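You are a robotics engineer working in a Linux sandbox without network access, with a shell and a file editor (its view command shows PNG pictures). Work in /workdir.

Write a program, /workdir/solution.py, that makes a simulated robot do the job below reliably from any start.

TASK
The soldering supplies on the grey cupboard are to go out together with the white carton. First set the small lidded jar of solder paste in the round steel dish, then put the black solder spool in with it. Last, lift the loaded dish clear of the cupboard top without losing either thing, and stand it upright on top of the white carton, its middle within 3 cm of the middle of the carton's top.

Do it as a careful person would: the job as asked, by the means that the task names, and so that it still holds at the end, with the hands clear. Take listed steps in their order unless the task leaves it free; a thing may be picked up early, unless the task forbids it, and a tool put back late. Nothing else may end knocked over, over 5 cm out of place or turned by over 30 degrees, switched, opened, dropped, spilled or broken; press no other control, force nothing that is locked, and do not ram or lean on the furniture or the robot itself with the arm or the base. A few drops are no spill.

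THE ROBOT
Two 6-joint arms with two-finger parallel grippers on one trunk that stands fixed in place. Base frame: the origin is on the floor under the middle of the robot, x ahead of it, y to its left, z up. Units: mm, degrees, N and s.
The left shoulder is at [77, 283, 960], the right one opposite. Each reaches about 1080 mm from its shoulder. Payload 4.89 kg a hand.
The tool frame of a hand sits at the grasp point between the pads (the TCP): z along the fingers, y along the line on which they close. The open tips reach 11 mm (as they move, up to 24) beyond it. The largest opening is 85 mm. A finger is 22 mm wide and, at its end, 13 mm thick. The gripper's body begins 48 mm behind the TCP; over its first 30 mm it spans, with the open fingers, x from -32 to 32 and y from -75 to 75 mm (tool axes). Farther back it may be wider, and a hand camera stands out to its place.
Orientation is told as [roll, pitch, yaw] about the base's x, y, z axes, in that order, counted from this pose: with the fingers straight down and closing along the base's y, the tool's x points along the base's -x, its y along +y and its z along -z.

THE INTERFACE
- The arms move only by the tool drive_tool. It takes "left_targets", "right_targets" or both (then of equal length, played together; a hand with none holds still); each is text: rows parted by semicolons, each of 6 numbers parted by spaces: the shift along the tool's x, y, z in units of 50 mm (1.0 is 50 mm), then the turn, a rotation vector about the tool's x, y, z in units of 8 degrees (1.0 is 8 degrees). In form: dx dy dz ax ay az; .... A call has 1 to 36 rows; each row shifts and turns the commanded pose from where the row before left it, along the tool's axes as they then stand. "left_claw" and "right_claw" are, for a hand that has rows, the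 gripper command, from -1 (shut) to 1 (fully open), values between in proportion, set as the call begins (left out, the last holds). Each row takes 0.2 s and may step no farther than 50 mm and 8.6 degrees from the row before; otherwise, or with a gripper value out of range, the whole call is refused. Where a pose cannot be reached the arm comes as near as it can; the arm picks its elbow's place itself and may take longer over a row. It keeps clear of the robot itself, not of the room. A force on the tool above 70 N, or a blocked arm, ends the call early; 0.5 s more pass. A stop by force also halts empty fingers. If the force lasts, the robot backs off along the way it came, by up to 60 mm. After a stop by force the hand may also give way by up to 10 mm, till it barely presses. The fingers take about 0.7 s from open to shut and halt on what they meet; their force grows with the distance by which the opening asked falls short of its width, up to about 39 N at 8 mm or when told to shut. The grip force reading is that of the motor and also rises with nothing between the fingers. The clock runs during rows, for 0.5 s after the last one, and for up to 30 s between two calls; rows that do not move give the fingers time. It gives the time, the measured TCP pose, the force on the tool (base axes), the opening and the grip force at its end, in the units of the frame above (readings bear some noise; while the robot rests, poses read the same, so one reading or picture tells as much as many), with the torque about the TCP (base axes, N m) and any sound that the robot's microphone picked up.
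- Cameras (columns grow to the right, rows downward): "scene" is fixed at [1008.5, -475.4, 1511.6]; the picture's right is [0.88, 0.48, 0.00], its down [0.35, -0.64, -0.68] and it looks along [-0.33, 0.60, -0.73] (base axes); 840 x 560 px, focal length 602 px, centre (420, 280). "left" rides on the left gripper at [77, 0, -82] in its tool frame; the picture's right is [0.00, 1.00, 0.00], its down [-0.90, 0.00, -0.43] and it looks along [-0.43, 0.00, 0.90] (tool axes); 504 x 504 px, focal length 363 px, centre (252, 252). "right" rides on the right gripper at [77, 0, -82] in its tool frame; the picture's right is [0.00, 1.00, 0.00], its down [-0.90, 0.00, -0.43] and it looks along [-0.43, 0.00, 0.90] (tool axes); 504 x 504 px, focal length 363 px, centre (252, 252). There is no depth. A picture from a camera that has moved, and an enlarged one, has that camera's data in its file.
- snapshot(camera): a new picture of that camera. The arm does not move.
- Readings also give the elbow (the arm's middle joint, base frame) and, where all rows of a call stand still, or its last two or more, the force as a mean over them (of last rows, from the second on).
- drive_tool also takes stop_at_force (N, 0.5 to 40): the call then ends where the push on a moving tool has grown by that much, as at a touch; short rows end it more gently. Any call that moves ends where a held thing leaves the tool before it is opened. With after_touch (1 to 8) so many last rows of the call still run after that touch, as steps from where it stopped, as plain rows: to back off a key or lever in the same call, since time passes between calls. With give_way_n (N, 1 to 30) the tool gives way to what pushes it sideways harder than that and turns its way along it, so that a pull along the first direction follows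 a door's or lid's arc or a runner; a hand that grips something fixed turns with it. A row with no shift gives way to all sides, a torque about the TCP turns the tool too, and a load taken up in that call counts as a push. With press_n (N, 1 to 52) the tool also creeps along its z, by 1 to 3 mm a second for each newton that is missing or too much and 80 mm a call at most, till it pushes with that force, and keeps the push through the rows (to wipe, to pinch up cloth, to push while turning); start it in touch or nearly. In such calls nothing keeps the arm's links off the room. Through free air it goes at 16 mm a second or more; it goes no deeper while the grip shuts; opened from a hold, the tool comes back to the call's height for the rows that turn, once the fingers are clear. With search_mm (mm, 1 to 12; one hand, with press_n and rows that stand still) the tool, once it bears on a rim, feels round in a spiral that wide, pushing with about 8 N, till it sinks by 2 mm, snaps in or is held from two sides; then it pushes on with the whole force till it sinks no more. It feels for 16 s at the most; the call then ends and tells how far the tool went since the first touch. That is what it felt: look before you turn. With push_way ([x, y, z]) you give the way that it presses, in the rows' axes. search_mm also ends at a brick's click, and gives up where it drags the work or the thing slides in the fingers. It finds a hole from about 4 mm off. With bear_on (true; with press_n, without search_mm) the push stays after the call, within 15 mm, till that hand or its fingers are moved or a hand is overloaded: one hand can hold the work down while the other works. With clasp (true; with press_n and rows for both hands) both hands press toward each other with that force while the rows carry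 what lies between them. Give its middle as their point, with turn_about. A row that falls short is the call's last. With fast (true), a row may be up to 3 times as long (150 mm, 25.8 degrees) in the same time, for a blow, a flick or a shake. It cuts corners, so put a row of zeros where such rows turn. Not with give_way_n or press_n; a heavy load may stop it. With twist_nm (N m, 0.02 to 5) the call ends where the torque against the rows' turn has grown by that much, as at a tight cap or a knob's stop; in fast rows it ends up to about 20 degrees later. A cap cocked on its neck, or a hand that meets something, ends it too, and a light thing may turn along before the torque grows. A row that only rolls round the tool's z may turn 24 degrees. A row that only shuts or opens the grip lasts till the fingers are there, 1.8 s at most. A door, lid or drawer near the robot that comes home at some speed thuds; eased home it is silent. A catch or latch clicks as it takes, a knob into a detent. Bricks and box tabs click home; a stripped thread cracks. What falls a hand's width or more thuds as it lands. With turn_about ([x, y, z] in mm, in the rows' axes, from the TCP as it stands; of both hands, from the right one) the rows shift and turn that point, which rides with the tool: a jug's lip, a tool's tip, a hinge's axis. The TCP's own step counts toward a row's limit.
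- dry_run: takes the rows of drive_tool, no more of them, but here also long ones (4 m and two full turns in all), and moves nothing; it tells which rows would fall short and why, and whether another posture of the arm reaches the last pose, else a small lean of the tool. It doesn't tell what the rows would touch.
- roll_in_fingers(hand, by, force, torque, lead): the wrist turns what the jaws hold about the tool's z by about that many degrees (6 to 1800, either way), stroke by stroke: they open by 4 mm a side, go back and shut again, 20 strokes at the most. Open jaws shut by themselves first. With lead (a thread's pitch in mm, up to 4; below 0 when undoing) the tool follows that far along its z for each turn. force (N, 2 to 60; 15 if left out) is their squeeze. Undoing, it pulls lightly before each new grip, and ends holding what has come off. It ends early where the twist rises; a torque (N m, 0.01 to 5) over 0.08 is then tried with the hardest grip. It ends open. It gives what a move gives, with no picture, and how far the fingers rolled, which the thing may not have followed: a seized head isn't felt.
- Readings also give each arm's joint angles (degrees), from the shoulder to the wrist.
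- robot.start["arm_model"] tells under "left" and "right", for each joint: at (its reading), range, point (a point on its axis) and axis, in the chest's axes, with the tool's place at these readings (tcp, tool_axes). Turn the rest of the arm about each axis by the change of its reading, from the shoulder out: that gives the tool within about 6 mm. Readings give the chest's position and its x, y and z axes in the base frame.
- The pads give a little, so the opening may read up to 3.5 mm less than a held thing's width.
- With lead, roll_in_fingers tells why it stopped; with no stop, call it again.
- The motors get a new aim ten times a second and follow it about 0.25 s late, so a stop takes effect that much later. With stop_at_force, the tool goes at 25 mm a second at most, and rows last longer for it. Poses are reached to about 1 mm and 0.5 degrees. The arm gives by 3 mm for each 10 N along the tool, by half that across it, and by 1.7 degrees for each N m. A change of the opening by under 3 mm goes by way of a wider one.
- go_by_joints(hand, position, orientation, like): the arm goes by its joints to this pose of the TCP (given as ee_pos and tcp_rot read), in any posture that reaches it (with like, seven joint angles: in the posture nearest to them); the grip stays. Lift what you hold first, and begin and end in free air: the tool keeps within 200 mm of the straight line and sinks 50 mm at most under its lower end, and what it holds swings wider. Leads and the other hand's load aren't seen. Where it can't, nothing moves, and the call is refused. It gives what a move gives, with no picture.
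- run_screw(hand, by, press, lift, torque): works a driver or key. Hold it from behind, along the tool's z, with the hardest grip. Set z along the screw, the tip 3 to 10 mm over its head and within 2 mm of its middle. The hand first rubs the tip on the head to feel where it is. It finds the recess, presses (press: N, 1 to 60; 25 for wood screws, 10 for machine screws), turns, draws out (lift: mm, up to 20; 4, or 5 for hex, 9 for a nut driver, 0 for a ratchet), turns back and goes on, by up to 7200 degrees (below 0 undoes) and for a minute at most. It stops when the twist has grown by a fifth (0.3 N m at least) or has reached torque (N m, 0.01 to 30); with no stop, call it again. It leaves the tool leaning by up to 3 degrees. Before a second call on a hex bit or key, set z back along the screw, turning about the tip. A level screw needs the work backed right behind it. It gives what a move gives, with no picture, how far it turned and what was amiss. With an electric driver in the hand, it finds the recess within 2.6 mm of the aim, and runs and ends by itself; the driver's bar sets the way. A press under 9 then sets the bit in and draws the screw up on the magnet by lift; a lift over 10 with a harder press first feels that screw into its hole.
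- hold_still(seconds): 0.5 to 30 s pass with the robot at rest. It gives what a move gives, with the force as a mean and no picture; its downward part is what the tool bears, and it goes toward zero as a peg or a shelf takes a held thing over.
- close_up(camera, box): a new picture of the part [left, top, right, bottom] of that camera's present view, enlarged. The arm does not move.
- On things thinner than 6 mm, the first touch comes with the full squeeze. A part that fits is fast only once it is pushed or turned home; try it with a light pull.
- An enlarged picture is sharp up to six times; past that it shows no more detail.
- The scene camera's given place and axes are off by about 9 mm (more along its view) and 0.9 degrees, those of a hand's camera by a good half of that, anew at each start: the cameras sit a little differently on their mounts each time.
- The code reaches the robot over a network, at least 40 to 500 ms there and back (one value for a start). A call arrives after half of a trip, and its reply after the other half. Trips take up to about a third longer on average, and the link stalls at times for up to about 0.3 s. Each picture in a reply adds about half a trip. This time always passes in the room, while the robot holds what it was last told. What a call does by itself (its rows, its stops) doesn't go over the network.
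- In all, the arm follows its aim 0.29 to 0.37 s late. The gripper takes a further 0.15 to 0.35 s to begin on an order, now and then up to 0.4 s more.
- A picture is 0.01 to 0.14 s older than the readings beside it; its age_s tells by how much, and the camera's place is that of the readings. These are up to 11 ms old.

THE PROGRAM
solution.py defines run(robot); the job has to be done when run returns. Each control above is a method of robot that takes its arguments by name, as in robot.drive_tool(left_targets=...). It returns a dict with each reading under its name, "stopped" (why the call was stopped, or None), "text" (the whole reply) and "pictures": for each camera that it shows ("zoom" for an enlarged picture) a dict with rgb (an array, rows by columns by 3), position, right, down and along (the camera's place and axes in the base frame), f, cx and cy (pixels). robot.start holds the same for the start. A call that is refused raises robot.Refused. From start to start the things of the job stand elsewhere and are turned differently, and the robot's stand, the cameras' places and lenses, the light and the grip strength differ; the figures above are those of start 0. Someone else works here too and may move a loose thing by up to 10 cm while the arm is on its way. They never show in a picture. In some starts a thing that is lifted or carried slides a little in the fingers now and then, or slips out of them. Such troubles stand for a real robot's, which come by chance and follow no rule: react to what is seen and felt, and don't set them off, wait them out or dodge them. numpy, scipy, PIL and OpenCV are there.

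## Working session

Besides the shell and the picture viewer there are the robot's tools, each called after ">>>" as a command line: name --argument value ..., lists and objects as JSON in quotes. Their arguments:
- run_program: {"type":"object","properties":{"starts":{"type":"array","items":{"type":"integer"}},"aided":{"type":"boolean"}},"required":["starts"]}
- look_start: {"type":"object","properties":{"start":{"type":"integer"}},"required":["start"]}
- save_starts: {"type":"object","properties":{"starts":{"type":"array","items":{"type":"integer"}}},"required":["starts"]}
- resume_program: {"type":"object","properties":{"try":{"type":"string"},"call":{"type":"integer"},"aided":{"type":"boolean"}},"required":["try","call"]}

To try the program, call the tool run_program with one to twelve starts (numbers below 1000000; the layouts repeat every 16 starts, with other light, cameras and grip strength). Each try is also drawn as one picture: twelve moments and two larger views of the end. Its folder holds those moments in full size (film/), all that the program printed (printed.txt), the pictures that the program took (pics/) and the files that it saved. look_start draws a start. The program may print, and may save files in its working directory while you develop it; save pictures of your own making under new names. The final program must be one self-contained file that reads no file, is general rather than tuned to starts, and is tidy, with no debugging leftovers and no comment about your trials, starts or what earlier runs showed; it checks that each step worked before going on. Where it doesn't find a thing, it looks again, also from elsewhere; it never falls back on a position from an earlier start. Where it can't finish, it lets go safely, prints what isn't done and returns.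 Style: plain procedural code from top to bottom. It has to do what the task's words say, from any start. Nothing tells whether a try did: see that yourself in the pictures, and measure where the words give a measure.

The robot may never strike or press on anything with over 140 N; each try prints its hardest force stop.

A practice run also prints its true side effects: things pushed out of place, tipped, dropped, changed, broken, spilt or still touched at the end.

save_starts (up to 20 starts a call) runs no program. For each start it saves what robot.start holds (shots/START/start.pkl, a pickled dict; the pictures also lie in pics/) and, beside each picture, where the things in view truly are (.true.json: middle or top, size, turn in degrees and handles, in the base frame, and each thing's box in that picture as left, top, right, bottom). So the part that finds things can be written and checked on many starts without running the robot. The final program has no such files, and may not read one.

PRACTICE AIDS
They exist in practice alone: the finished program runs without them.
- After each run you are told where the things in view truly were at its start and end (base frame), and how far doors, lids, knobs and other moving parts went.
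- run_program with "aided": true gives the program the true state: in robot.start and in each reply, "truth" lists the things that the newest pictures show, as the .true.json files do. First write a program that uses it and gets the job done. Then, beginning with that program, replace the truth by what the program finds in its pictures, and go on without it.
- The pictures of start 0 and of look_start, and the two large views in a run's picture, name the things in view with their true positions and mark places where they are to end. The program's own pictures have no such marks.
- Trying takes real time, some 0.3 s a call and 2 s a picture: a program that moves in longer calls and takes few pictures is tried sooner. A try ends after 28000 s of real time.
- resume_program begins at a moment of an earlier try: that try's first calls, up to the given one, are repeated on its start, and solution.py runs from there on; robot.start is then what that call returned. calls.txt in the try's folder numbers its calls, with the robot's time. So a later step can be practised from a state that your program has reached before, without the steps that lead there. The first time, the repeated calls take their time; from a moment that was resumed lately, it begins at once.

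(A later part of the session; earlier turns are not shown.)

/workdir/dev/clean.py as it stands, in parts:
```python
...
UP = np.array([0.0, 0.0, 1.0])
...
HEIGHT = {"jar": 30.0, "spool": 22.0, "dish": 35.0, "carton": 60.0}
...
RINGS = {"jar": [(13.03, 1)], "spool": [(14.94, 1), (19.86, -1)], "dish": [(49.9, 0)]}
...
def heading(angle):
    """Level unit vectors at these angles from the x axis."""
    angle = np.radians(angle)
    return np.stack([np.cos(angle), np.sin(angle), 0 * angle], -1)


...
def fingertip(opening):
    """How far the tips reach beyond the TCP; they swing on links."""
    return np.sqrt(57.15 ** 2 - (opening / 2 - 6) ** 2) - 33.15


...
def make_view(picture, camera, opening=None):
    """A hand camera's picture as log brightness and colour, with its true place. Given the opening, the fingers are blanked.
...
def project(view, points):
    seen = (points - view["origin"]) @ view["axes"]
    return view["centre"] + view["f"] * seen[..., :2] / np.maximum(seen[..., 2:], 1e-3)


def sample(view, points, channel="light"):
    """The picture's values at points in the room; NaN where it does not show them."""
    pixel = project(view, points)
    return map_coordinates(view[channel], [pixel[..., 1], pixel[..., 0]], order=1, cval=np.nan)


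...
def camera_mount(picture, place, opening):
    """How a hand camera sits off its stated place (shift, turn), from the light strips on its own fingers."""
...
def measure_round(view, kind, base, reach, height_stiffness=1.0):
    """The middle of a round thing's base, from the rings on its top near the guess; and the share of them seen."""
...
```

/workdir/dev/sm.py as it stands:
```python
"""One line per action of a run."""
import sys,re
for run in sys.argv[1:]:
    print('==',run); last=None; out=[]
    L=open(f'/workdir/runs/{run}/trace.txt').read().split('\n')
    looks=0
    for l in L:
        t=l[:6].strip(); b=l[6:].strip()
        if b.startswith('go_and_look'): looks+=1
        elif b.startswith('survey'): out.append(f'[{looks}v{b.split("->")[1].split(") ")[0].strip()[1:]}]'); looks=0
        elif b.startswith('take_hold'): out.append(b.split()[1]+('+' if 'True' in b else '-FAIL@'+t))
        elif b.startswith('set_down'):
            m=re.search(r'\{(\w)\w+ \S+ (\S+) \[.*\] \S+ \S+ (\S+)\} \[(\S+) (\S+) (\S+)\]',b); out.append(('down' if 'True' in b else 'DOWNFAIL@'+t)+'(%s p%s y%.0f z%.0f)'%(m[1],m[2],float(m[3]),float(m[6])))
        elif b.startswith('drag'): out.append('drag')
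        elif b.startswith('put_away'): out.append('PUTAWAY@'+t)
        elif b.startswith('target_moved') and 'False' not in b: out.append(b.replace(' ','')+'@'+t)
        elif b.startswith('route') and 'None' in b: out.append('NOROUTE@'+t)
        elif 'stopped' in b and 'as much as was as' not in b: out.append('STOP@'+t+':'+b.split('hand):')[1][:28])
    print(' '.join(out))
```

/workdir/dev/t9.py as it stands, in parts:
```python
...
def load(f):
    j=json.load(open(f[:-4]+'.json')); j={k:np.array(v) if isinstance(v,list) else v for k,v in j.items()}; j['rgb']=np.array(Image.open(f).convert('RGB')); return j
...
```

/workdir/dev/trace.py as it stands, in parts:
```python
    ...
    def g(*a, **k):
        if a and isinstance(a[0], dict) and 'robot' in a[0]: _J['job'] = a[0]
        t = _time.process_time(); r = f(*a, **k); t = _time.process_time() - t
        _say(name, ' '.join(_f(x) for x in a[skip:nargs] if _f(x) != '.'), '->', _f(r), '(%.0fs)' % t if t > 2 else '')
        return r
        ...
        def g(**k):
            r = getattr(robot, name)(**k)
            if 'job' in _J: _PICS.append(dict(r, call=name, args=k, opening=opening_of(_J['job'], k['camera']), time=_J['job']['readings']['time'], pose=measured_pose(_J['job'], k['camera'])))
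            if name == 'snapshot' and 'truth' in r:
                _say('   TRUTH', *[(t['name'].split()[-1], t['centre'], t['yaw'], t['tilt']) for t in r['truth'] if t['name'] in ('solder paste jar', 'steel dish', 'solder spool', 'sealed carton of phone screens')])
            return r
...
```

```bash
cd /workdir; python3 dev/sm.py $(ls runs | grep ^015_)
```

```text
== 015_start56
[1v)] jar+ down(l p-10 y10 z804) [1v)] spool+ down(l p-20 y-20 z800) [1v)] spool-FAIL@135.3 [1v] spool+ down(l p0 y-50 z804) [1v] dish+ down(l p-10 y0 z860) [1v)]
== 015_start57
[6v] jar+ down(l p-10 y10 z804) [3v] spool+ down(l p40 y-90 z800) [1v] spool+ down(l p-10 y-10 z804) [1v] dish+ STOP@220.3: the held thing left the too PUTAWAY@225.8 [1v] dish+ target_movedcarton->None@262.4 down(l p0 y-30 z800) [1v)] dish+ PUTAWAY@309.8 [1v)] dish+ down(l p-10 y-40 z860) [1v)]
== 015_start59
[3v] jar+ down(l p-10 y0 z804) [2v] drag [1v)] spool+ down(l p-10 y-20 z804) [1v)] dish+ down(l p0 y-30 z860) [1v]
== 015_start64
[1v)] jar+ down(l p-10 y-10 z804) [1v)] spool+ down(l p0 y-20 z804) [1v)] dish+ down(l p-10 y10 z860) [1v)]
== 015_start65
[1v)] jar+ down(l p-10 y-10 z804) [1v)] spool+ STOP@85.5: the held thing left the too PUTAWAY@90.2 [1v)] spool+ down(l p-20 y60 z804) [1v)] dish+ down(l p-10 y10 z860) [1v]
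== 015_start70
[1v)] jar+ down(l p-10 y-10 z804) [1v)] spool+ down(l p-20 y0 z804) [1v)] dish+ down(l p-10 y0 z860) [1v)]
```

>>> run_program --starts '[66,67,68,69,71,74,76,78,79]' --aided true

```text
start 66: the program ran to its end; ended at 162 s after 102 calls; force stops 0; side effects: none; picture: runs/016_start66/film.png
truly, at the start (base frame, mm): solder paste jar middle [920.0, 150.0, 814.0], turned -90.0 degrees; steel dish middle [850.0, 50.0, 818.0], turned -90.0 degrees; solder spool middle [801.0, 176.0, 815.0], turned 179.0 degrees; sealed carton of phone screens middle [830.0, -140.0, 830.0], turned -90.0 degrees; new battery middle [850.0, 350.0, 802.0], turned -84.0 degrees; flat battery middle [850.0, 260.0, 802.0], turned -94.0 degrees; blue keypad phone middle [830.0, -310.0, 806.0], turned -90.0 degrees
truly, at the end (base frame, mm): solder paste jar middle [810.0, -148.0, 878.0], turned -54.0 degrees; steel dish middle [832.0, -139.0, 878.0], turned -58.0 degrees; solder spool middle [843.0, -138.0, 879.0], turned -70.0 degrees; sealed carton of phone screens middle [830.0, -140.0, 830.0], turned -90.0 degrees
truly, parts that move: buzzers drawer slides from 0 (shut) to 113 (open) mm: 0 at the start, 0 to 0 on the way, 0 at the end; shields drawer slides from 0 (shut) to 113 (open) mm: -0 at the start, -0 to -0 on the way, -0 at the end; speakers drawer slides from 0 (shut) to 113 (open) mm: -0 at the start, -0 to -0 on the way, -0 at the end; flex strips drawer slides from 0 (shut) to 113 (open) mm: 0 at the start, 0 to 0 on the way, 0 at the end; sockets drawer slides from 0 (shut) to 113 (open) mm: -0 at the start, -0 to -0 on the way, -0 at the end; antennas drawer slides from 0 (shut) to 113 (open) mm: -0 at the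 start, -0 to -0 on the way, -0 at the end; picks drawer slides from 0 (shut) to 113 (open) mm: 0 at the start, 0 to 0 on the way, 0 at the end; sim trays drawer slides from 0 (shut) to 113 (open) mm: 0 at the start, 0 to 0 on the way, 0 at the end
The jar and the spool are in the dish, and the dish stands on the middle of the carton.

start 67: the program ran to its end; ended at 286 s after 167 calls; force stops 0; side effects: none; picture: runs/016_start67/film.png
truly, at the start (base frame, mm): solder paste jar middle [920.0, 150.0, 814.0], turned -90.0 degrees; steel dish middle [805.0, 62.0, 818.0], turned 11.0 degrees; solder spool middle [962.0, 214.0, 815.0], turned 57.0 degrees; sealed carton of phone screens middle [830.0, -140.0, 830.0], turned -90.0 degrees; new battery middle [850.0, 350.0, 802.0], turned -84.0 degrees; blue keypad phone middle [830.0, -310.0, 806.0], turned -90.0 degrees; flat battery middle [850.0, 260.0, 802.0], turned -94.0 degrees
truly, at the end (base frame, mm): solder paste jar middle [812.0, -138.0, 878.0], turned -118.0 degrees; steel dish middle [831.0, -139.0, 878.0], turned 37.0 degrees; solder spool middle [847.0, -144.0, 879.0], turned 9.0 degrees; sealed carton of phone screens middle [830.0, -140.0, 830.0], turned -90.0 degrees
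truly, parts that move: buzzers drawer slides from 0 (shut) to 113 (open) mm: 0 at the start, 0 to 0 on the way, 0 at the end; shields drawer slides from 0 (shut) to 113 (open) mm: -0 at the start, -0 to -0 on the way, -0 at the end; speakers drawer slides from 0 (shut) to 113 (open) mm: -0 at the start, -0 to -0 on the way, -0 at the end; flex strips drawer slides from 0 (shut) to 113 (open) mm: 0 at the start, 0 to 0 on the way, 0 at the end; sockets drawer slides from 0 (shut) to 113 (open) mm: -0 at the start, -0 to -0 on the way, -0 at the end; antennas drawer slides from 0 (shut) to 113 (open) mm: -0 at the start, -0 to -0 on the way, -0 at the end; picks drawer slides from 0 (shut) to 113 (open) mm: 0 at the start, 0 to 0 on the way, 0 at the end; sim trays drawer slides from 0 (shut) to 113 (open) mm: 0 at the start, 0 to 0 on the way, 0 at the end
The jar and the spool are in the dish, and the dish stands on the middle of the carton.

start 68: the program ran to its end; ended at 156 s after 107 calls; force stops 0; side effects: none; picture: runs/016_start68/film.png
truly, at the start (base frame, mm): solder paste jar middle [920.0, 150.0, 814.0], turned -90.0 degrees; steel dish middle [850.0, 50.0, 818.0], turned -90.0 degrees; solder spool middle [804.0, 183.0, 815.0], turned 176.0 degrees; sealed carton of phone screens middle [830.0, -140.0, 830.0], turned -90.0 degrees; flat battery middle [850.0, 260.0, 802.0], turned -94.0 degrees; new battery middle [850.0, 350.0, 802.0], turned -84.0 degrees; blue keypad phone middle [830.0, -310.0, 806.0], turned -90.0 degrees
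truly, at the end (base frame, mm): solder paste jar middle [813.0, -148.0, 878.0], turned -67.0 degrees; steel dish middle [833.0, -139.0, 878.0], turned -56.0 degrees; solder spool middle [845.0, -138.0, 879.0], turned -70.0 degrees; sealed carton of phone screens middle [830.0, -140.0, 830.0], turned -90.0 degrees
truly, parts that move: buzzers drawer slides from 0 (shut) to 113 (open) mm: 0 at the start, 0 to 0 on the way, 0 at the end; shields drawer slides from 0 (shut) to 113 (open) mm: -0 at the start, -0 to -0 on the way, -0 at the end; speakers drawer slides from 0 (shut) to 113 (open) mm: -0 at the start, -0 to -0 on the way, -0 at the end; flex strips drawer slides from 0 (shut) to 113 (open) mm: 0 at the start, 0 to 0 on the way, 0 at the end; sockets drawer slides from 0 (shut) to 113 (open) mm: -0 at the start, -0 to -0 on the way, -0 at the end; antennas drawer slides from 0 (shut) to 113 (open) mm: -0 at the start, -0 to -0 on the way, -0 at the end; picks drawer slides from 0 (shut) to 113 (open) mm: 0 at the start, 0 to 0 on the way, 0 at the end; lenses drawer slides from 0 (shut) to 113 (open) mm: -0 at the start, -0 to -0 on the way, -0 at the end
The jar and the spool are in the dish, and the dish stands on the middle of the carton.

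start 69: the program ran to its end; ended at 174 s after 116 calls; force stops 0; side effects: none; picture: runs/016_start69/film.png
truly, at the start (base frame, mm): solder paste jar middle [920.0, 200.0, 814.0], turned -90.0 degrees; steel dish middle [807.0, 98.0, 818.0], turned 92.0 degrees; solder spool middle [851.0, 212.0, 815.0], turned 144.0 degrees; sealed carton of phone screens middle [822.0, -97.0, 830.0], turned -82.0 degrees; flat battery middle [850.0, 310.0, 802.0], turned -94.0 degrees; new battery middle [850.0, 400.0, 802.0], turned -84.0 degrees
truly, at the end (base frame, mm): solder paste jar middle [800.0, -92.0, 878.0], turned -111.0 degrees; steel dish middle [824.0, -97.0, 878.0], turned 91.0 degrees; solder spool middle [835.0, -103.0, 878.0], turned -6.0 degrees; sealed carton of phone screens middle [822.0, -97.0, 830.0], turned -82.0 degrees
truly, parts that move: buzzers drawer slides from 0 (shut) to 113 (open) mm: 0 at the start, 0 to 0 on the way, 0 at the end; shields drawer slides from 0 (shut) to 113 (open) mm: -0 at the start, -0 to -0 on the way, -0 at the end; speakers drawer slides from 0 (shut) to 113 (open) mm: -0 at the start, -0 to -0 on the way, -0 at the end; flex strips drawer slides from 0 (shut) to 113 (open) mm: 0 at the start, 0 to 0 on the way, 0 at the end; sockets drawer slides from 0 (shut) to 113 (open) mm: -0 at the start, -0 to -0 on the way, -0 at the end; antennas drawer slides from 0 (shut) to 113 (open) mm: -0 at the start, -0 to -0 on the way, -0 at the end; picks drawer slides from 0 (shut) to 113 (open) mm: 0 at the start, 0 to 0 on the way, 0 at the end; sim trays drawer slides from 0 (shut) to 113 (open) mm: 0 at the start, 0 to 0 on the way, 0 at the end
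The jar and the spool are in the dish, and the dish stands on the middle of the carton.

start 71: the program ran to its end; ended at 244 s after 155 calls; force stops 0; side effects: none; picture: runs/016_start71/film.png
truly, at the start (base frame, mm): solder paste jar middle [920.0, 100.0, 814.0], turned -90.0 degrees; steel dish middle [823.0, -4.0, 818.0], turned 78.0 degrees; solder spool middle [844.0, 118.0, 815.0], turned -5.0 degrees; sealed carton of phone screens middle [830.0, -190.0, 830.0], turned -90.0 degrees
truly, at the end (base frame, mm): solder paste jar middle [810.0, -198.0, 878.0], turned -81.0 degrees; steel dish middle [835.0, -195.0, 878.0], turned 95.0 degrees; solder spool middle [846.0, -195.0, 879.0], turned 11.0 degrees; sealed carton of phone screens middle [830.0, -190.0, 830.0], turned -90.0 degrees
truly, parts that move: buzzers drawer slides from 0 (shut) to 113 (open) mm: 0 at the start, 0 to 0 on the way, 0 at the end; shields drawer slides from 0 (shut) to 113 (open) mm: -0 at the start, -0 to -0 on the way, -0 at the end; speakers drawer slides from 0 (shut) to 113 (open) mm: -0 at the start, -0 to -0 on the way, -0 at the end; flex strips drawer slides from 0 (shut) to 113 (open) mm: 0 at the start, 0 to 0 on the way, 0 at the end; sockets drawer slides from 0 (shut) to 113 (open) mm: -0 at the start, -0 to -0 on the way, -0 at the end; antennas drawer slides from 0 (shut) to 113 (open) mm: -0 at the start, -0 to -0 on the way, -0 at the end; picks drawer slides from 0 (shut) to 113 (open) mm: 0 at the start, 0 to 0 on the way, 0 at the end; lenses drawer slides from 0 (shut) to 113 (open) mm: -0 at the start, -0 to -0 on the way, -0 at the end
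the job is not finished: could not find the jar or the spool

start 74: the program ran to its end; ended at 198 s after 141 calls; force stops 0; side effects: none; picture: runs/016_start74/film.png
truly, at the start (base frame, mm): solder paste jar middle [920.0, 150.0, 814.0], turned -90.0 degrees; steel dish middle [823.0, 29.0, 818.0], turned 86.0 degrees; solder spool middle [928.0, 227.0, 815.0], turned -126.0 degrees; sealed carton of phone screens middle [830.0, -140.0, 830.0], turned -90.0 degrees; flat battery middle [850.0, 260.0, 802.0], turned -94.0 degrees
truly, at the end (base frame, mm): solder paste jar middle [807.0, -144.0, 878.0], turned -80.0 degrees; steel dish middle [831.0, -139.0, 878.0], turned 106.0 degrees; solder spool middle [844.0, -140.0, 879.0], turned -75.0 degrees; sealed carton of phone screens middle [830.0, -140.0, 830.0], turned -90.0 degrees
truly, parts that move: buzzers drawer slides from 0 (shut) to 113 (open) mm: 0 at the start, 0 to 0 on the way, 0 at the end; shields drawer slides from 0 (shut) to 113 (open) mm: -0 at the start, -0 to -0 on the way, -0 at the end; speakers drawer slides from 0 (shut) to 113 (open) mm: -0 at the start, -0 to -0 on the way, -0 at the end; flex strips drawer slides from 0 (shut) to 113 (open) mm: 0 at the start, 0 to 0 on the way, 0 at the end; sockets drawer slides from 0 (shut) to 113 (open) mm: -0 at the start, -0 to -0 on the way, -0 at the end; antennas drawer slides from 0 (shut) to 113 (open) mm: -0 at the start, -0 to -0 on the way, -0 at the end; picks drawer slides from 0 (shut) to 113 (open) mm: 0 at the start, 0 to 0 on the way, 0 at the end; sim trays drawer slides from 0 (shut) to 113 (open) mm: 0 at the start, 0 to 0 on the way, 0 at the end
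The jar and the spool are in the dish, and the dish stands on the middle of the carton.

start 76: the program ran to its end; ended at 170 s after 110 calls; force stops 0; side effects: none; picture: runs/016_start76/film.png
truly, at the start (base frame, mm): solder paste jar middle [920.0, 100.0, 814.0], turned -90.0 degrees; steel dish middle [799.0, 3.0, 818.0], turned 96.0 degrees; solder spool middle [925.0, 24.0, 815.0], turned 50.0 degrees; sealed carton of phone screens middle [830.0, -190.0, 830.0], turned -90.0 degrees; blue keypad phone middle [830.0, -360.0, 806.0], turned -90.0 degrees; new battery middle [850.0, 300.0, 802.0], turned -84.0 degrees; flat battery middle [850.0, 210.0, 802.0], turned -94.0 degrees
truly, at the end (base frame, mm): solder paste jar middle [814.0, -188.0, 878.0], turned -88.0 degrees; steel dish middle [833.0, -189.0, 878.0], turned 97.0 degrees; solder spool middle [847.0, -194.0, 879.0], turned 0.0 degrees; sealed carton of phone screens middle [830.0, -190.0, 830.0], turned -90.0 degrees
truly, parts that move: buzzers drawer slides from 0 (shut) to 113 (open) mm: 0 at the start, 0 to 0 on the way, 0 at the end; shields drawer slides from 0 (shut) to 113 (open) mm: -0 at the start, -0 to -0 on the way, -0 at the end; speakers drawer slides from 0 (shut) to 113 (open) mm: -0 at the start, -0 to -0 on the way, -0 at the end; flex strips drawer slides from 0 (shut) to 113 (open) mm: 0 at the start, 0 to 0 on the way, 0 at the end; sockets drawer slides from 0 (shut) to 113 (open) mm: -0 at the start, -0 to -0 on the way, -0 at the end; antennas drawer slides from 0 (shut) to 113 (open) mm: -0 at the start, -0 to -0 on the way, -0 at the end; picks drawer slides from 0 (shut) to 113 (open) mm: 0 at the start, 0 to 0 on the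 way, 0 at the end; sim trays drawer slides from 0 (shut) to 113 (open) mm: 0 at the start, 0 to 0 on the way, 0 at the end
The jar and the spool are in the dish, and the dish stands on the middle of the carton.

start 78: the program ran to its end; ended at 218 s after 145 calls; force stops 0; side effects: none; picture: runs/016_start78/film.png
truly, at the start (base frame, mm): solder paste jar middle [920.0, 150.0, 814.0], turned -90.0 degrees; steel dish middle [822.0, 141.0, 818.0], turned 78.0 degrees; solder spool middle [937.0, 285.0, 815.0], turned -7.0 degrees; sealed carton of phone screens middle [829.0, -173.0, 830.0], turned 90.0 degrees; new battery middle [850.0, 350.0, 802.0], turned -84.0 degrees; flat battery middle [850.0, 260.0, 802.0], turned -94.0 degrees; cameras drawer middle [1069.0, 344.0, 974.0], slid to -0.0 (shut 0.0, open 113.0); sim trays drawer middle [1069.0, 255.0, 1026.0], slid to 0.0 (shut 0.0, open 113.0); lid middle [920.0, 150.0, 825.0], turned -90.0 degrees; ports drawer middle [1069.0, 255.0, 974.0], slid to 0.0 (shut 0.0, open 113.0); keys drawer middle [1069.0, 344.0, 922.0], slid to 0.0 (shut 0.0, open 113.0)
truly, at the end (base frame, mm): solder paste jar middle [820.0, -201.0, 878.0], turned -1.0 degrees; steel dish middle [827.0, -176.0, 878.0], turned 164.0 degrees; solder spool middle [832.0, -169.0, 879.0], turned -10.0 degrees; sealed carton of phone screens middle [829.0, -173.0, 830.0], turned 90.0 degrees
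truly, parts that move: cameras drawer slides from 0 (shut) to 113 (open) mm: -0 at the start, -0 to -0 on the way, -0 at the end; sim trays drawer slides from 0 (shut) to 113 (open) mm: 0 at the start, 0 to 0 on the way, 0 at the end; ports drawer slides from 0 (shut) to 113 (open) mm: 0 at the start, 0 to 0 on the way, 0 at the end; keys drawer slides from 0 (shut) to 113 (open) mm: 0 at the start, 0 to 0 on the way, 0 at the end; buzzers drawer slides from 0 (shut) to 113 (open) mm: 0 at the start, 0 to 0 on the way, 0 at the end; shields drawer slides from 0 (shut) to 113 (open) mm: -0 at the start, -0 to -0 on the way, -0 at the end; speakers drawer slides from 0 (shut) to 113 (open) mm: -0 at the start, -0 to -0 on the way, -0 at the end; flex strips drawer slides from 0 (shut) to 113 (open) mm: 0 at the start, 0 to 0 on the way, 0 at the end
The jar and the spool are in the dish, and the dish stands on the middle of the carton.

start 79: the program ran to its end; ended at 151 s after 97 calls; force stops 0; side effects: none; picture: runs/016_start79/film.png
truly, at the start (base frame, mm): solder paste jar middle [870.0, 150.0, 814.0], turned -90.0 degrees; steel dish middle [764.0, 53.0, 818.0], turned 12.0 degrees; solder spool middle [803.0, 173.0, 815.0], turned -79.0 degrees; sealed carton of phone screens middle [780.0, -140.0, 830.0], turned -90.0 degrees; new battery middle [800.0, 350.0, 802.0], turned -84.0 degrees; flat battery middle [800.0, 260.0, 802.0], turned -94.0 degrees; lid middle [870.0, 150.0, 825.0], turned -90.0 degrees; blue keypad phone middle [780.0, -310.0, 806.0], turned -90.0 degrees
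truly, at the end (base frame, mm): solder paste jar middle [758.0, -135.0, 878.0], turned -90.0 degrees; steel dish middle [782.0, -140.0, 878.0], turned 13.0 degrees; solder spool middle [794.0, -141.0, 879.0], turned 3.0 degrees; sealed carton of phone screens middle [780.0, -140.0, 830.0], turned -90.0 degrees
truly, parts that move: buzzers drawer slides from 0 (shut) to 113 (open) mm: 0 at the start, 0 to 0 on the way, 0 at the end; shields drawer slides from 0 (shut) to 113 (open) mm: -0 at the start, -0 to -0 on the way, -0 at the end; speakers drawer slides from 0 (shut) to 113 (open) mm: -0 at the start, -0 to -0 on the way, -0 at the end; flex strips drawer slides from 0 (shut) to 113 (open) mm: 0 at the start, 0 to 0 on the way, 0 at the end; sockets drawer slides from 0 (shut) to 113 (open) mm: -0 at the start, -0 to -0 on the way, -0 at the end; antennas drawer slides from 0 (shut) to 113 (open) mm: -0 at the start, -0 to -0 on the way, -0 at the end; picks drawer slides from 0 (shut) to 113 (open) mm: 0 at the start, 0 to 0 on the way, 0 at the end; sim trays drawer slides from 0 (shut) to 113 (open) mm: 0 at the start, 0 to 0 on the way, 0 at the end
The jar and the spool are in the dish, and the dish stands on the middle of the carton.
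```

```bash
cd /workdir; sed -i 's/out.append(f.\[{looks}v{.*looks=0/out.append("[%dv%s]"%(looks,re.search(r"-> \\((.*?)\\)",b)[1])); looks=0/' dev/sm.py; python3 dev/sm.py $(ls runs | grep ^016_); echo; awk '$1>195' runs/015_start57/trace.txt | grep -v 'spot_round\|measure_round\|identify\|go_and\|settle' | cut -c1-200 | head -60
```

```text
== 016_start66
[1v] jar+ down(l p-10 y-10 z804) [1v] spool+ down(l p0 y-120 z804) [1v] dish+ down(l p-10 y-30 z860) [1v]
== 016_start67
[4v] jar+ down(l p-10 y0 z804) [4v] drag [3v] spool+ down(l p-10 y50 z804) [1v] dish+ PUTAWAY@230.6 [1v] dish+ down(l p-10 y-20 z860) [1v]
== 016_start68
[1v] jar+ down(l p-10 y10 z804) [1v] spool+ down(l p0 y-120 z804) [1v] dish+ down(l p-10 y-30 z860) [1v]
== 016_start69
[1v] jar+ down(l p-10 y10 z804) [1v] spool-FAIL@71.4 [1v] spool+ down(l p0 y140 z804) [1v] dish+ down(l p-10 y0 z860) [1v]
== 016_start71
[1v] jar+ down(l p-10 y0 z804) [1v] spool-FAIL@82.6 [1v] spool+ down(l p-20 y0 z804) [1v] dish+ down(l p-10 y0 z860) [9vjar spool]
== 016_start74
[1v] jar+ down(l p-10 y0 z805) [1v] spool-FAIL@68.0 [1v] spool+ down(l p-20 y30 z800) [1v] spool+ down(l p-10 y-10 z804) [1v] dish+ down(l p-10 y-20 z860) [1v]
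== 016_start76
[1v] jar+ down(l p-10 y0 z804) [1v] spool+ down(r p-20 y50 z804) [1v] dish+ down(r p-10 y0 z860) [1v]
== 016_start78
[1v] jar+ down(l p-10 y-10 z804) [1v] spool+ down(l p-30 y50 z804) [1v] dish+ target_movedcarton->None@138.2 down(l p0 y-30 z799) [1v] dish+ down(l p10 y-30 z860) [1v]
== 016_start79
[1v] jar+ down(l p-10 y-10 z804) [1v] spool+ down(l p0 y-70 z804) [1v] dish+ down(l p0 y0 z860) [1v]

195.5    drive left [843.3, 32.2, 834.7] [0.2, -10.0, -30.2] F [-0.6, -1.2, -0.3] open 46.6 
198.8 set_down {left 0 -10 [8.3 0.0 -31.1] 53.50 0.41 -10.00} [850.3 28.2 804.2] -> True 
201.0    drive left [803.6, 73.3, 1051.1] [0.1, 0.0, 0.0] F [-0.4, 0.1, -0.2] open 85.2 
203.7    TRUTH ('jar', [810.0, 41.0, 818.0], -110.0, 0) ('dish', [836.0, 37.0, 818.0], 10.0, 0) ('spool', [846.0, 34.0, 819.0], -97.0, 0) ('screens', [830.0, -140.0, 830.0], -90.0, 0)
203.7 find_carton  -> {carton [828.5 -140.5 800.0] 89.32} 
203.7 survey  -> () (2s)
203.7 plan_move dish carton_spots -> (3.95 {left -8.30 -10 [2.2 -48.0 -36.6] 12.50 1.54 -30.00} [828.5 -140.5 860.0 -10.0 -0.0]) 
203.7    drive left [803.6, 73.3, 1051.1] [0.1, 0.0, 0.0] F [0.1, -0.2, -1.0] open 12.2 
212.7    TRUTH ('jar', [810.0, 41.0, 818.0], -110.0, 0) ('dish', [836.0, 37.0, 818.0], 10.0, 0) ('spool', [846.0, 34.0, 819.0], -97.0, 0) ('screens', [830.0, -140.0, 830.0], -90.0, 0)
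212.7 still_there dish -> [2.0 -0.8 -0.2] 
216.4    drive left [858.9, 79.1, 836.7] [-8.5, -9.9, -28.6] F [-0.4, -0.5, 0.2] open 12.2 
218.8    drive left [858.9, 79.2, 836.5] [-8.4, -9.9, -28.6] F [0.4, 0.5, -0.2] open 4.3 
220.3 take_hold dish -> True 
220.3    drive left [859.1, 78.1, 893.8] [-8.5, -9.8, -28.6] F [0.6, 0.1, 0.1] open 0.0 stopped in row 7 (left hand): the held thing left the tool; the commanded pose is now the 
222.5    drive left [859.2, 77.8, 895.0] [-8.5, -9.9, -28.6] F [-0.3, 0.1, 0.8] open 16.8 
225.8 put_away  -> None 
228.2    drive left [803.4, 74.0, 1052.0] [-0.1, 0.0, 0.1] F [-1.0, -1.2, -0.2] open 85.2 
231.2    TRUTH ('jar', [811.0, 40.0, 818.0], -106.0, 0) ('dish', [836.0, 35.0, 818.0], 13.0, 0) ('spool', [844.0, 34.0, 819.0], -95.0, 0) ('screens', [830.0, -140.0, 830.0], -90.0, 0)
231.2 find_carton  -> {carton [828.5 -140.5 800.0] 89.30} 
231.2 survey  -> () (2s)
231.2 plan_move dish carton_spots -> (3.97 {left -8.30 0 [0.0 -48.1 -36.8] 12.50 1.54 -30.00} [828.5 -140.5 860.0 30.0 0.0]) 
231.2    drive left [803.4, 74.0, 1052.0] [-0.1, 0.0, 0.1] F [0.9, 0.9, 0.3] open 12.7 
240.0    TRUTH ('jar', [811.0, 40.0, 818.0], -106.0, 0) ('dish', [836.0, 35.0, 818.0], 13.0, 0) ('spool', [844.0, 34.0, 819.0], -95.0, 0) ('screens', [830.0, -140.0, 830.0], -90.0, 0)
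240.0 still_there dish -> [1.3 -0.5 0.2] 
242.8    drive left [860.8, 75.9, 836.3] [-8.3, -0.1, -29.9] F [0.9, 0.4, 0.0] open 12.7 
248.5    drive left [860.4, 77.2, 836.4] [-8.5, -0.1, -29.9] F [-1.1, 0.5, 1.2] open 3.3 
250.0 take_hold dish -> True 
257.0    TRUTH ('jar', [813.0, -159.0, 891.0], -44.0, 1) ('dish', [829.0, -140.0, 891.0], 74.0, 1) ('spool', [834.0, -133.0, 892.0], -34.0, 1) ('screens', [830.0, -140.0, 830.0], -90.0, 0)
257.0 find_carton  -> None 
259.7    TRUTH ('jar', [787.0, -158.0, 946.0], -44.0, 1) ('dish', [803.0, -139.0, 946.0], 74.0, 1) ('spool', [807.0, -132.0, 947.0], -34.0, 1) ('screens', [830.0, -140.0, 830.0], -90.0, 0)
259.7 find_carton  -> None 
262.4    TRUTH ('jar', [762.0, -158.0, 1001.0], -44.0, 1) ('dish', [778.0, -139.0, 1001.0], 74.0, 1) ('spool', [783.0, -132.0, 1002.0], -34.0, 1) ('screens', [830.0, -140.0, 830.0], -90.0, 0)
262.4 find_carton  -> None 
262.4 target_moved carton -> None 
262.4 route left [754.5 -98.8 1018.8 30.0 -8.3 0.0] ([860.4 76.7 908.7 -30.0 -8.3 0.0] [860.4 76.7 878.7 -30.0 -8.3 0.0]) 
273.2    drive left [862.0, 76.1, 842.4] [-8.0, -0.1, -29.9] F [0.0, -0.4, -1.5] open 2.6 
277.7    drive left [861.0, 77.2, 839.1] [-8.3, 0.0, -29.9] F [-0.7, -0.4, -1.5] open 2.6 stopped in row 6 (left hand): the force on the tool changed by as much as was asked; the c
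279.6    drive left [860.6, 76.1, 839.2] [-8.3, -0.1, -29.9] F [0.1, 0.1, 0.2] open 16.5 
282.8 set_down {left -8.30 0 [0.0 -48.1 -36.8] 12.50 1.54 -30.00} [836.4 35.1 799.9] -> True 
284.9    drive left [801.1, 73.3, 1049.5] [-0.3, 0.0, -0.1] F [0.1, 0.0, -0.6] open 85.4 
287.9    TRUTH ('jar', [813.0, 39.0, 818.0], -103.0, 0) ('dish', [838.0, 36.0, 818.0], 15.0, 0) ('spool', [846.0, 35.0, 819.0], -93.0, 0) ('screens', [830.0, -140.0, 830.0], -90.0, 0)
287.9 find_carton  -> {carton [828.7 -140.5 800.0] 89.36} 
287.9 survey  -> () 
287.9 plan_move dish carton_spots -> (4.02 {left -8.30 -20 [4.4 -48.0 -36.0] 18.50 0.36 -20.00} [828.7 -140.5 860.0 -20.0 -0.0]) 
287.9    drive left [801.0, 73.3, 1049.5] [-0.3, 0.0, -0.1] F [0.6, 0.2, -0.9] open 18.4 
296.6    TRUTH ('jar', [813.0, 39.0, 818.0], -103.0, 0) ('dish', [838.0, 36.0, 818.0], 15.0, 0) ('spool', [846.0, 35.0, 819.0], -93.0, 0) ('screens', [830.0, -140.0, 830.0], -90.0, 0)
296.6 still_there dish -> [1.8 -0.6 -0.3] 
300.2    drive left [851.7, 81.4, 835.7] [-8.7, -19.8, -17.0] F [0.1, -0.6, -0.5] open 18.4 
302.7    drive left [851.7, 81.5, 835.5] [-8.6, -19.8, -17.0] F [0.3, 0.0, 0.7] open 5.9 
304.4 take_hold dish -> True 
306.4    drive left [852.1, 81.5, 907.8] [-9.0, -20.1, -16.9] F [-0.6, 0.0, -0.3] open 17.1 
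309.8 put_away  -> None 
312.1    drive left [800.6, 74.6, 1049.4] [0.0, -0.2, -0.1] F [-0.5, -0.1, 0.3] open 85.2 
315.1    TRUTH ('jar', [832.0, 58.0, 818.0], -107.0, 0) ('dish', [852.0, 50.0, 818.0], 20.0, 0) ('spool', [861.0, 40.0, 819.0], -111.0, 0) ('screens', [830.0, -140.0, 830.0], -90.0, 0)
315.1 find_carton  -> {carton [829.0 -140.4 800.0] 89.63} 
315.1 survey  -> () 
315.1 plan_move dish carton_spots -> (2.25 {left -8.30 -10 [2.2 -48.0 -36.6] 18.50 0.04 -40.00} [829.0 -140.4 860.0 0.0 0.0]) 
315.1    drive left [800.7, 74.6, 1049.4] [0.0, -0.2, -0.1] F [0.2, -0.2, -0.4] open 18.1 
323.5    TRUTH ('jar', [832.0, 58.0, 818.0], -107.0, 0) ('dish', [852.0, 50.0, 818.0], 20.0, 0) ('spool', [861.0, 40.0, 819.0], -111.0, 0) ('screens', [830.0, -140.0, 830.0], -90.0, 0)
323.5 still_there dish -> [0.9 -0.3 0.1] 
```

```bash
cd /workdir; for r in 015_start56:135 016_start69:71 016_start71:82 016_start74:68; do t=${r#*:}; echo $r; awk -v t=$t '$1>t-16 && $1<t+8' runs/${r%:*}/trace.txt | grep 'TRUTH\|still\|measure_round spool\|stopped' | cut -c1-200 | sed "s/('screens.*//" | tail -7; done; awk '$1>145' runs/016_start71/trace.txt | grep -v 'settle' | cut -c1-180 | head -48
```

```text
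015_start56:135
125.4    TRUTH ('jar', [822.0, 107.0, 818.0], -115.0, 0) ('dish', [846.0, 100.0, 818.0], -95.0, 0) ('spool', [818.0, 243.0, 815.0], -50.0, 0) 
125.4 measure_round spool [824.0 242.0 800.0] -> ([823.9 242.3 799.8] 1.00) 
135.3    TRUTH ('jar', [822.0, 107.0, 818.0], -115.0, 0) ('dish', [846.0, 100.0, 818.0], -95.0, 0) ('spool', [832.0, 192.0, 815.0], -55.0, 0) 
135.3 measure_round spool [823.9 242.3 799.8] -> ([821.7 240.1 799.7] 0.32) 
135.3 still_there spool -> None 
140.8    TRUTH ('jar', [822.0, 107.0, 818.0], -115.0, 0) ('dish', [846.0, 100.0, 818.0], -95.0, 0) ('spool', [832.0, 192.0, 815.0], -55.0, 0) 
140.8 measure_round spool [838.0 190.0 800.0] -> ([838.5 190.6 799.8] 1.00) 
016_start69:71
 59.0    TRUTH ('jar', [783.0, 101.0, 818.0], -111.0, 0) ('dish', [806.0, 97.0, 818.0], 91.0, 0) ('spool', [851.0, 212.0, 815.0], 144.0, 0) 
 59.0 measure_round spool [845.0 211.0 800.0] -> ([845.4 211.0 800.1] 1.00) 
 71.4    TRUTH ('jar', [783.0, 101.0, 818.0], -111.0, 0) ('dish', [806.0, 97.0, 818.0], 91.0, 0) ('spool', [803.0, 227.0, 815.0], 145.0, 0) 
 71.4 measure_round spool [845.4 211.0 800.1] -> ([846.8 210.5 800.3] 0.34) 
 71.4 still_there spool -> None 
016_start71:82
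 72.3    TRUTH ('jar', [799.0, 3.0, 818.0], -100.0, 0) ('dish', [823.0, -3.0, 818.0], 77.0, 0) ('spool', [844.0, 118.0, 815.0], -5.0, 0) 
 72.3 measure_round spool [849.0 122.0 800.0] -> ([849.1 121.8 800.0] 1.00) 
 82.6    TRUTH ('jar', [799.0, 3.0, 818.0], -100.0, 0) ('dish', [823.0, -3.0, 818.0], 77.0, 0) ('spool', [930.0, 89.0, 815.0], -5.0, 0) 
 82.6 measure_round spool [849.1 121.8 800.0] -> ([850.7 125.5 799.9] 0.28) 
 82.6 still_there spool -> None 
 88.0    TRUTH ('jar', [799.0, 3.0, 818.0], -100.0, 0) ('dish', [823.0, -3.0, 818.0], 77.0, 0) ('spool', [934.0, 87.0, 815.0], -5.0, 0) 
 88.0 measure_round spool [939.0 91.0 800.0] -> ([939.5 90.9 799.9] 1.00) 
016_start74:68
 56.1    TRUTH ('jar', [798.0, 30.0, 818.0], -100.0, 0) ('dish', [822.0, 27.0, 818.0], 87.0, 0) ('spool', [928.0, 227.0, 815.0], -126.0, 0) 
 56.1 measure_round spool [929.0 220.0 800.0] -> ([930.0 219.9 800.1] 0.78) 
 68.0    TRUTH ('jar', [798.0, 30.0, 818.0], -100.0, 0) ('dish', [822.0, 27.0, 818.0], 87.0, 0) ('spool', [946.0, 281.0, 815.0], -125.0, 0) 
 68.0 measure_round spool [930.0 219.9 800.1] -> ([929.5 217.3 799.9] 0.31) 
 68.0 still_there spool -> None 
 73.1    TRUTH ('jar', [798.0, 30.0, 818.0], -100.0, 0) ('dish', [822.0, 27.0, 818.0], 87.0, 0) ('spool', [946.0, 281.0, 815.0], -125.0, 0) 
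 73.1 measure_round spool [947.0 275.0 800.0] -> ([947.6 275.2 800.1] 0.68) 
147.4    drive left [820.8, 45.7, 835.8] [-8.3, -9.8, 1.8] F [-0.1, -1.1, 0.1] open 18.5 
150.9    drive left [821.6, 44.8, 837.6] [-8.6, -9.8, 1.9] F [0.0, -0.2, 0.5] open 4.3 
152.5 take_hold dish -> True 
157.9    TRUTH ('jar', [805.0, -192.0, 887.0], -80.0, 2) ('dish', [830.0, -189.0, 887.0], 96.0, 2) ('spool', [842.0, -188.0, 888.0], 12.0, 2) ('screens', [830.0, -190.0, 830.0], -9
157.9 find_carton  -> {carton [830.8 -189.8 800.0] 90.17} 
157.9 identify carton -> {carton [830.8 -189.8 800.0] 90.17} 
157.9 target_moved carton -> False 
157.9    drive left [812.5, -146.2, 902.7] [-8.3, -9.9, 21.4] F [-0.9, -0.5, -1.2] open 2.8 
161.0    drive left [812.0, -146.1, 902.1] [-8.4, -9.9, 21.4] F [-0.7, 0.1, 0.4] open 2.8 stopped in row 3 (left hand): the force on the tool changed by as much as was asked; the c
162.3    drive left [812.0, -146.2, 902.1] [-8.4, -9.9, 21.4] F [0.6, 0.3, 0.0] open 16.9 
165.6 set_down {left -8.30 -10 [2.2 -48.0 -36.6] 18.50 0.04 0.00} [830.8 -189.8 860.0] -> True 
174.5    drive right [774.6, -189.6, 1055.1] [0.0, 0.0, 0.0] F [-0.4, -0.2, -0.2] open 85.5 
177.0    TRUTH ('jar', [810.0, -198.0, 878.0], -81.0, 0) ('dish', [835.0, -195.0, 878.0], 95.0, 0) ('spool', [846.0, -195.0, 879.0], 11.0, 0) ('screens', [830.0, -190.0, 830.0], -9
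177.0 go_and_look [830.8 -189.8 820.0] 340 0 -> (right .) 
177.0 find_carton  -> {carton [833.2 -188.6 800.0] 90.10} 
177.0 identify carton -> {carton [833.2 -188.6 800.0] 90.10} 
177.0 spot_round dish 800.00 -> ([855.0 -196.0 800.0] 0.70) 
177.0 spot_round dish 860.00 -> ([837.0 -199.0 860.0] 0.69) 
177.0 measure_round dish [855.0 -196.0 800.0] -> ([853.6 -196.7 800.3] 0.50) 
177.0 identify dish -> {dish [853.6 -196.7 800.3] 0.00} 
177.0 spot_round jar 800.00 -> ([782.0 -337.0 800.0] 0.47) 
177.0 spot_round jar 860.00 -> ([815.0 -198.0 860.0] 0.84) 
177.0 measure_round jar [815.0 -198.0 860.0] -> ([815.4 -198.4 860.2] 0.39) 
177.0 identify jar -> None 
177.0 spot_round spool 800.00 -> ([842.0 -200.0 800.0] 0.38) 
177.0 spot_round spool 860.00 -> ([856.0 -190.0 860.0] 0.91) 
177.0 measure_round spool [856.0 -190.0 860.0] -> ([857.0 -189.9 860.4] 0.36) 
177.0 identify spool -> None 
185.4    TRUTH ('jar', [810.0, -198.0, 878.0], -81.0, 0) ('dish', [835.0, -195.0, 878.0], 95.0, 0) ('spool', [846.0, -195.0, 879.0], 11.0, 0) ('screens', [830.0, -190.0, 830.0], -9
185.4 go_and_look [861.0 23.0 820.0] 340 0 -> (right .) 
185.4 spot_round jar 800.00 -> ([817.0 182.0 800.0] 0.41) 
185.4 spot_round jar 860.00 -> ([791.0 172.0 860.0] 0.35) 
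185.4 identify jar -> None 
185.4 spot_round spool 800.00 -> ([942.0 -143.0 800.0] 0.31) 
185.4 spot_round spool 860.00 -> ([990.0 113.0 860.0] 0.35) 
185.4 identify spool -> None 
189.8    TRUTH ('jar', [810.0, -198.0, 878.0], -81.0, 0) ('dish', [835.0, -195.0, 878.0], 95.0, 0) ('spool', [846.0, -195.0, 879.0], 11.0, 0) ('screens', [830.0, -190.0, 830.0], -9
189.8 go_and_look [861.0 -187.0 820.0] 340 0 -> (right .) 
189.8 spot_round jar 800.00 -> ([823.0 -338.0 800.0] 0.47) 
189.8 spot_round jar 860.00 -> ([814.0 -199.0 860.0] 0.77) 
189.8 measure_round jar [814.0 -199.0 860.0] -> ([814.3 -198.9 860.2] 0.40) 
189.8 identify jar -> None 
189.8 spot_round spool 800.00 -> ([832.0 -202.0 800.0] 0.38) 
189.8 spot_round spool 860.00 -> ([855.0 -190.0 860.0] 0.90) 
189.8 measure_round spool [855.0 -190.0 860.0] -> ([855.7 -189.8 860.5] 0.37) 
189.8 identify spool -> None 
196.2    TRUTH ('jar', [810.0, -198.0, 878.0], -81.0, 0) ('dish', [835.0, -195.0, 878.0], 95.0, 0) ('spool', [846.0, -195.0, 879.0], 11.0, 0) ('screens', [830.0, -190.0, 830.0], -9
196.2 go_and_look [871.0 233.0 820.0] 340 20 -> (right .) 
```

```bash
cd /workdir; cat > dev/t14.py <<'E'
exec(open('dev/t9.py').read().split('for run in')[0])
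run='016_start71'; D=pickle.load(open(f'runs/{run}/log.pkl','rb')); print(D['mount']); ims=[]
for r in D['log']:
    h=r['args']['camera']; p=r['pictures'][h if r['call']=='snapshot' else 'zoom']
    if r['call']=='snapshot': T={t['name']:t for t in r['truth']}
    if 176<r['time']<178:
        v=make_view(p,D['mount'][h],r['opening']); print(r['call'],r['pose'],v['tcp'],p['f'],p['cx'],p['cy']); im=p['rgb'].copy()
        for kind,n in (('dish','steel dish'),('jar','solder paste jar'),('spool','solder spool')):
            b=np.array(T[n]['centre'],float); b[2]-={'dish':18,'jar':14,'spool':15}[kind]
            if kind=='spool': b-=6*heading(T[n]['yaw']+224.)
            for q in project(v,b+HEIGHT[kind]*UP+RINGS[kind][-1][0]*heading(np.arange(0,360,10.))): cv2.circle(im,tuple(int(x) for x in np.rint(q)),1,(255,0,0),-1)
            c,s2=measure_round(v,kind,b,3,0.01); print('  ',kind,c-b,s2)
        ims.append(im)
cv2.imwrite('dev/a.png',np.hstack(ims[:3])[...,::-1])
E
python3 dev/t14.py
```

```text
{'left': {'place': array([ 76.8,  -0.5, -81.8]), 'mount': array([ 1.51, -2.95, -4.57,  0.22,  0.02, -0.78])}, 'right': {'place': array([ 76.7,  -0.5, -82.8]), 'mount': array([ 3.5 , -0.63, 18.05,  0.1 ,  0.04, -0.04])}}
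snapshot [ 774.6 -189.6 1055.1   -0.     0.     0. ] [ 774.48 -189.17 1055.07] 362.6 252.0 252.0
   dish [ 1.02 -0.24  4.69] 0.5416666666666666
   jar [0.44 0.21 5.05] 0.9166666666666666
   spool [1.62 0.14 4.61] 0.7986111111111112
close_up [ 774.6 -189.6 1055.1   -0.     0.     0. ] [ 774.58 -189.17 1055.07] 1278.1 296.1 204.4
   dish [ 5.28  0.47 -5.81] 0.375
   jar [0.87 0.03 4.7 ] 1.0
   spool [  6.16   0.33 -13.51] 0.3472222222222222
close_up [ 774.6 -189.6 1055.1   -0.     0.     0. ] [ 774.48 -189.17 1055.07] 2150.2 358.7 255.0
   dish [ 0.   -0.09  8.22] 0.16666666666666666
   jar [0.34 0.08 5.64] 1.0
   spool [ 20.71   0.05 -41.96] 0.22916666666666666
close_up [ 774.6 -189.6 1055.1   -0.     0.     0. ] [ 774.48 -189.17 1055.07] 1485.9 278.6 77.9
   dish [ 2.5  -0.06 -4.35] 0.2638888888888889
   jar [0.59 0.06 5.06] 0.9444444444444444
   spool [-3.29  0.77  5.43] 0.3680555555555556
```

View /workdir/dev/a.png

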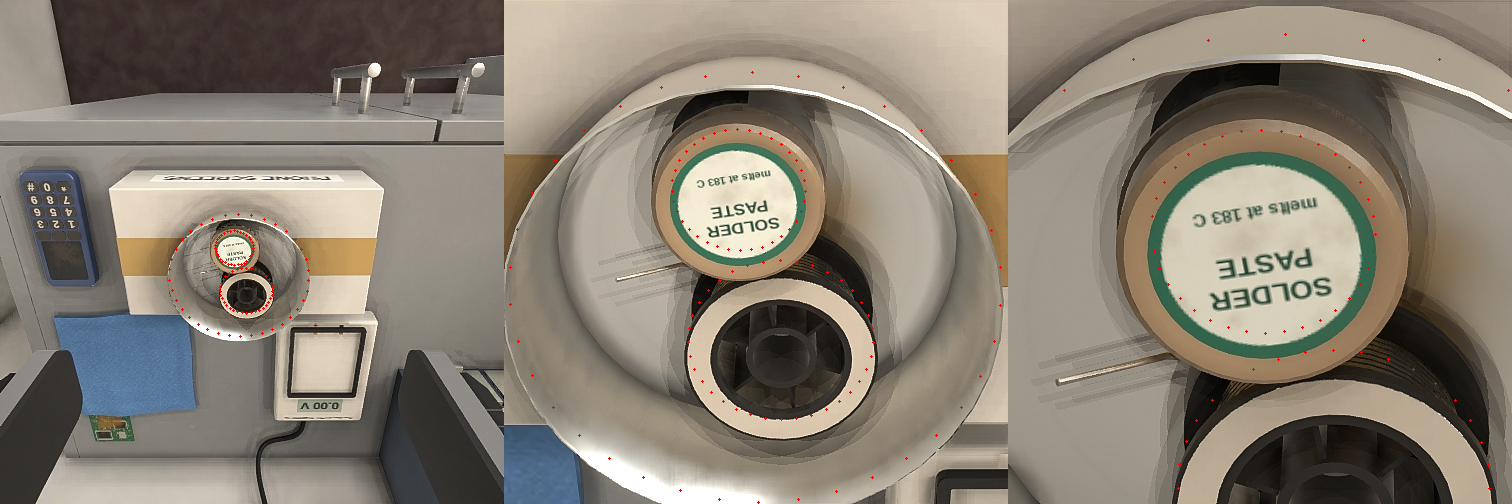

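```bash
cd /workdir; ls runs/016_start71/pics | head -20 | grep png | tr '\n' ' '; cat > dev/t15.py <<'E'
exec(open('dev/t9.py').read().split('for run in')[0])
D=pickle.load(open(f'runs/016_start71/log.pkl','rb')); ims=[]
for r in D['log'][:4]:
    h=r['args']['camera']; p=r['pictures'][h]; print(h,r['opening'],camera_mount(p,D['mount'][h]['place'],r['opening'])); ims.append(p['rgb'][250:])
cv2.imwrite('dev/a.png',np.vstack([np.hstack(ims[:2]),np.hstack(ims[2:])])[...,::-1])
# where the strip ends at the tip
for run in sorted(glob.glob('runs/01[56]_*')):
    D=pickle.load(open(f'{run}/log.pkl','rb')); out=[]
    for r in D['log'][:4]:
        h=r['args']['camera']; p=r['pictures'].get(h)
        if p is None or r['time']>12: continue
        v=make_view(p,D['mount'][h]); o=r['opening']; tip=fingertip(o); z=np.arange(-8,3,.05)
        for side in (-1,1):
            s=np.mean([sample(v,v['tcp']+np.c_[11+0*z,side*(o/2+y)+0*z,tip+z]@v['tool'].T) for y in (3,4,5)],0); g=abs(np.gradient(gaussian_filter1d(np.exp(s),4)))
            out.append(z[g.argmax()])
    print(run[5:],np.array(out),D['mount']['left']['mount'][2].round(1),D['mount']['right']['mount'][2].round(1))
E
python3 dev/t15.py
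```

```text
000_left.png 000_right.png 000_scene.png 002_left.png 004_left.png 007_right.png 009_right.png 011_right.png 014_right.png 016_right.png left 44.5 (array([ 1.32, -3.12, -4.59,  0.13,  0.1 , -0.83]), np.float64(1.0))
left 64.5 (array([ 1.69, -2.79, -4.55,  0.31, -0.06, -0.73]), np.float64(1.0))
right 44.0 (array([ 3.29, -0.5 , 18.24,  0.25,  0.09, -0.23]), np.float64(0.8970588235294118))
right 64.0 (array([ 13.64, -12.66,  11.24,  -0.09,  -0.12,   0.28]), np.float64(0.5588235294117647))
015_start56 [-3.1  -3.2  -3.05 -3.15 -4.05 -4.15 -3.65 -3.  ] -7.2 -1.1
015_start57 [-3.1  -3.25 -2.85 -3.95  0.9   0.7  -2.15 -3.2 ] -3.9 -8.1
015_start59 [-3.5  -3.05 -4.25 -3.35 -3.45  0.85 -3.4  -3.1 ] 5.3 -15.6
015_start64 [-4.15 -4.15 -3.6  -4.85 -3.9  -3.9  -3.2   0.35] -2.1 -3.8
015_start65 [ 2.2   1.1  -0.95 -3.25 -3.3  -1.25 -3.35 -4.4 ] -4.9 8.0
015_start70 [-3.2  -3.25 -3.2  -4.   -3.8  -3.45 -4.1  -3.55] 2.2 -0.2
016_start66 [-1.45 -4.45 -3.85 -4.4  -4.65 -4.35 -4.4  -4.55] 12.0 11.5
016_start67 [-2.8  -3.15 -2.75 -4.5  -4.15 -3.8  -3.95 -3.5 ] -2.8 -5.3
016_start68 [-3.05 -4.3  -3.1  -3.35 -2.7  -4.   -1.95 -4.5 ] 4.2 -1.1
016_start69 [-3.2  -2.9  -0.7  -0.85 -3.65 -3.9  -2.95 -0.8 ] -10.4 5.3
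016_start71 [-4.45 -4.35 -3.05 -2.25 -7.   -6.55 -3.05 -2.5 ] -4.6 18.1
016_start74 [-4.65 -4.7  -4.65 -4.5  -4.35 -3.95 -3.75 -3.55] -1.8 -5.3
016_start76 [-3.1  -3.3  -4.45 -4.1  -3.45  0.3  -3.5  -3.4 ] -3.3 4.2
016_start78 [-3.2  -4.   -3.2  -4.2   1.9  -0.3  -0.8  -5.15] 6.1 2.0
016_start79 [-4.45 -3.55 -4.9  -4.4  -4.15  2.35 -3.65 -3.6 ] -3.0 5.0
```

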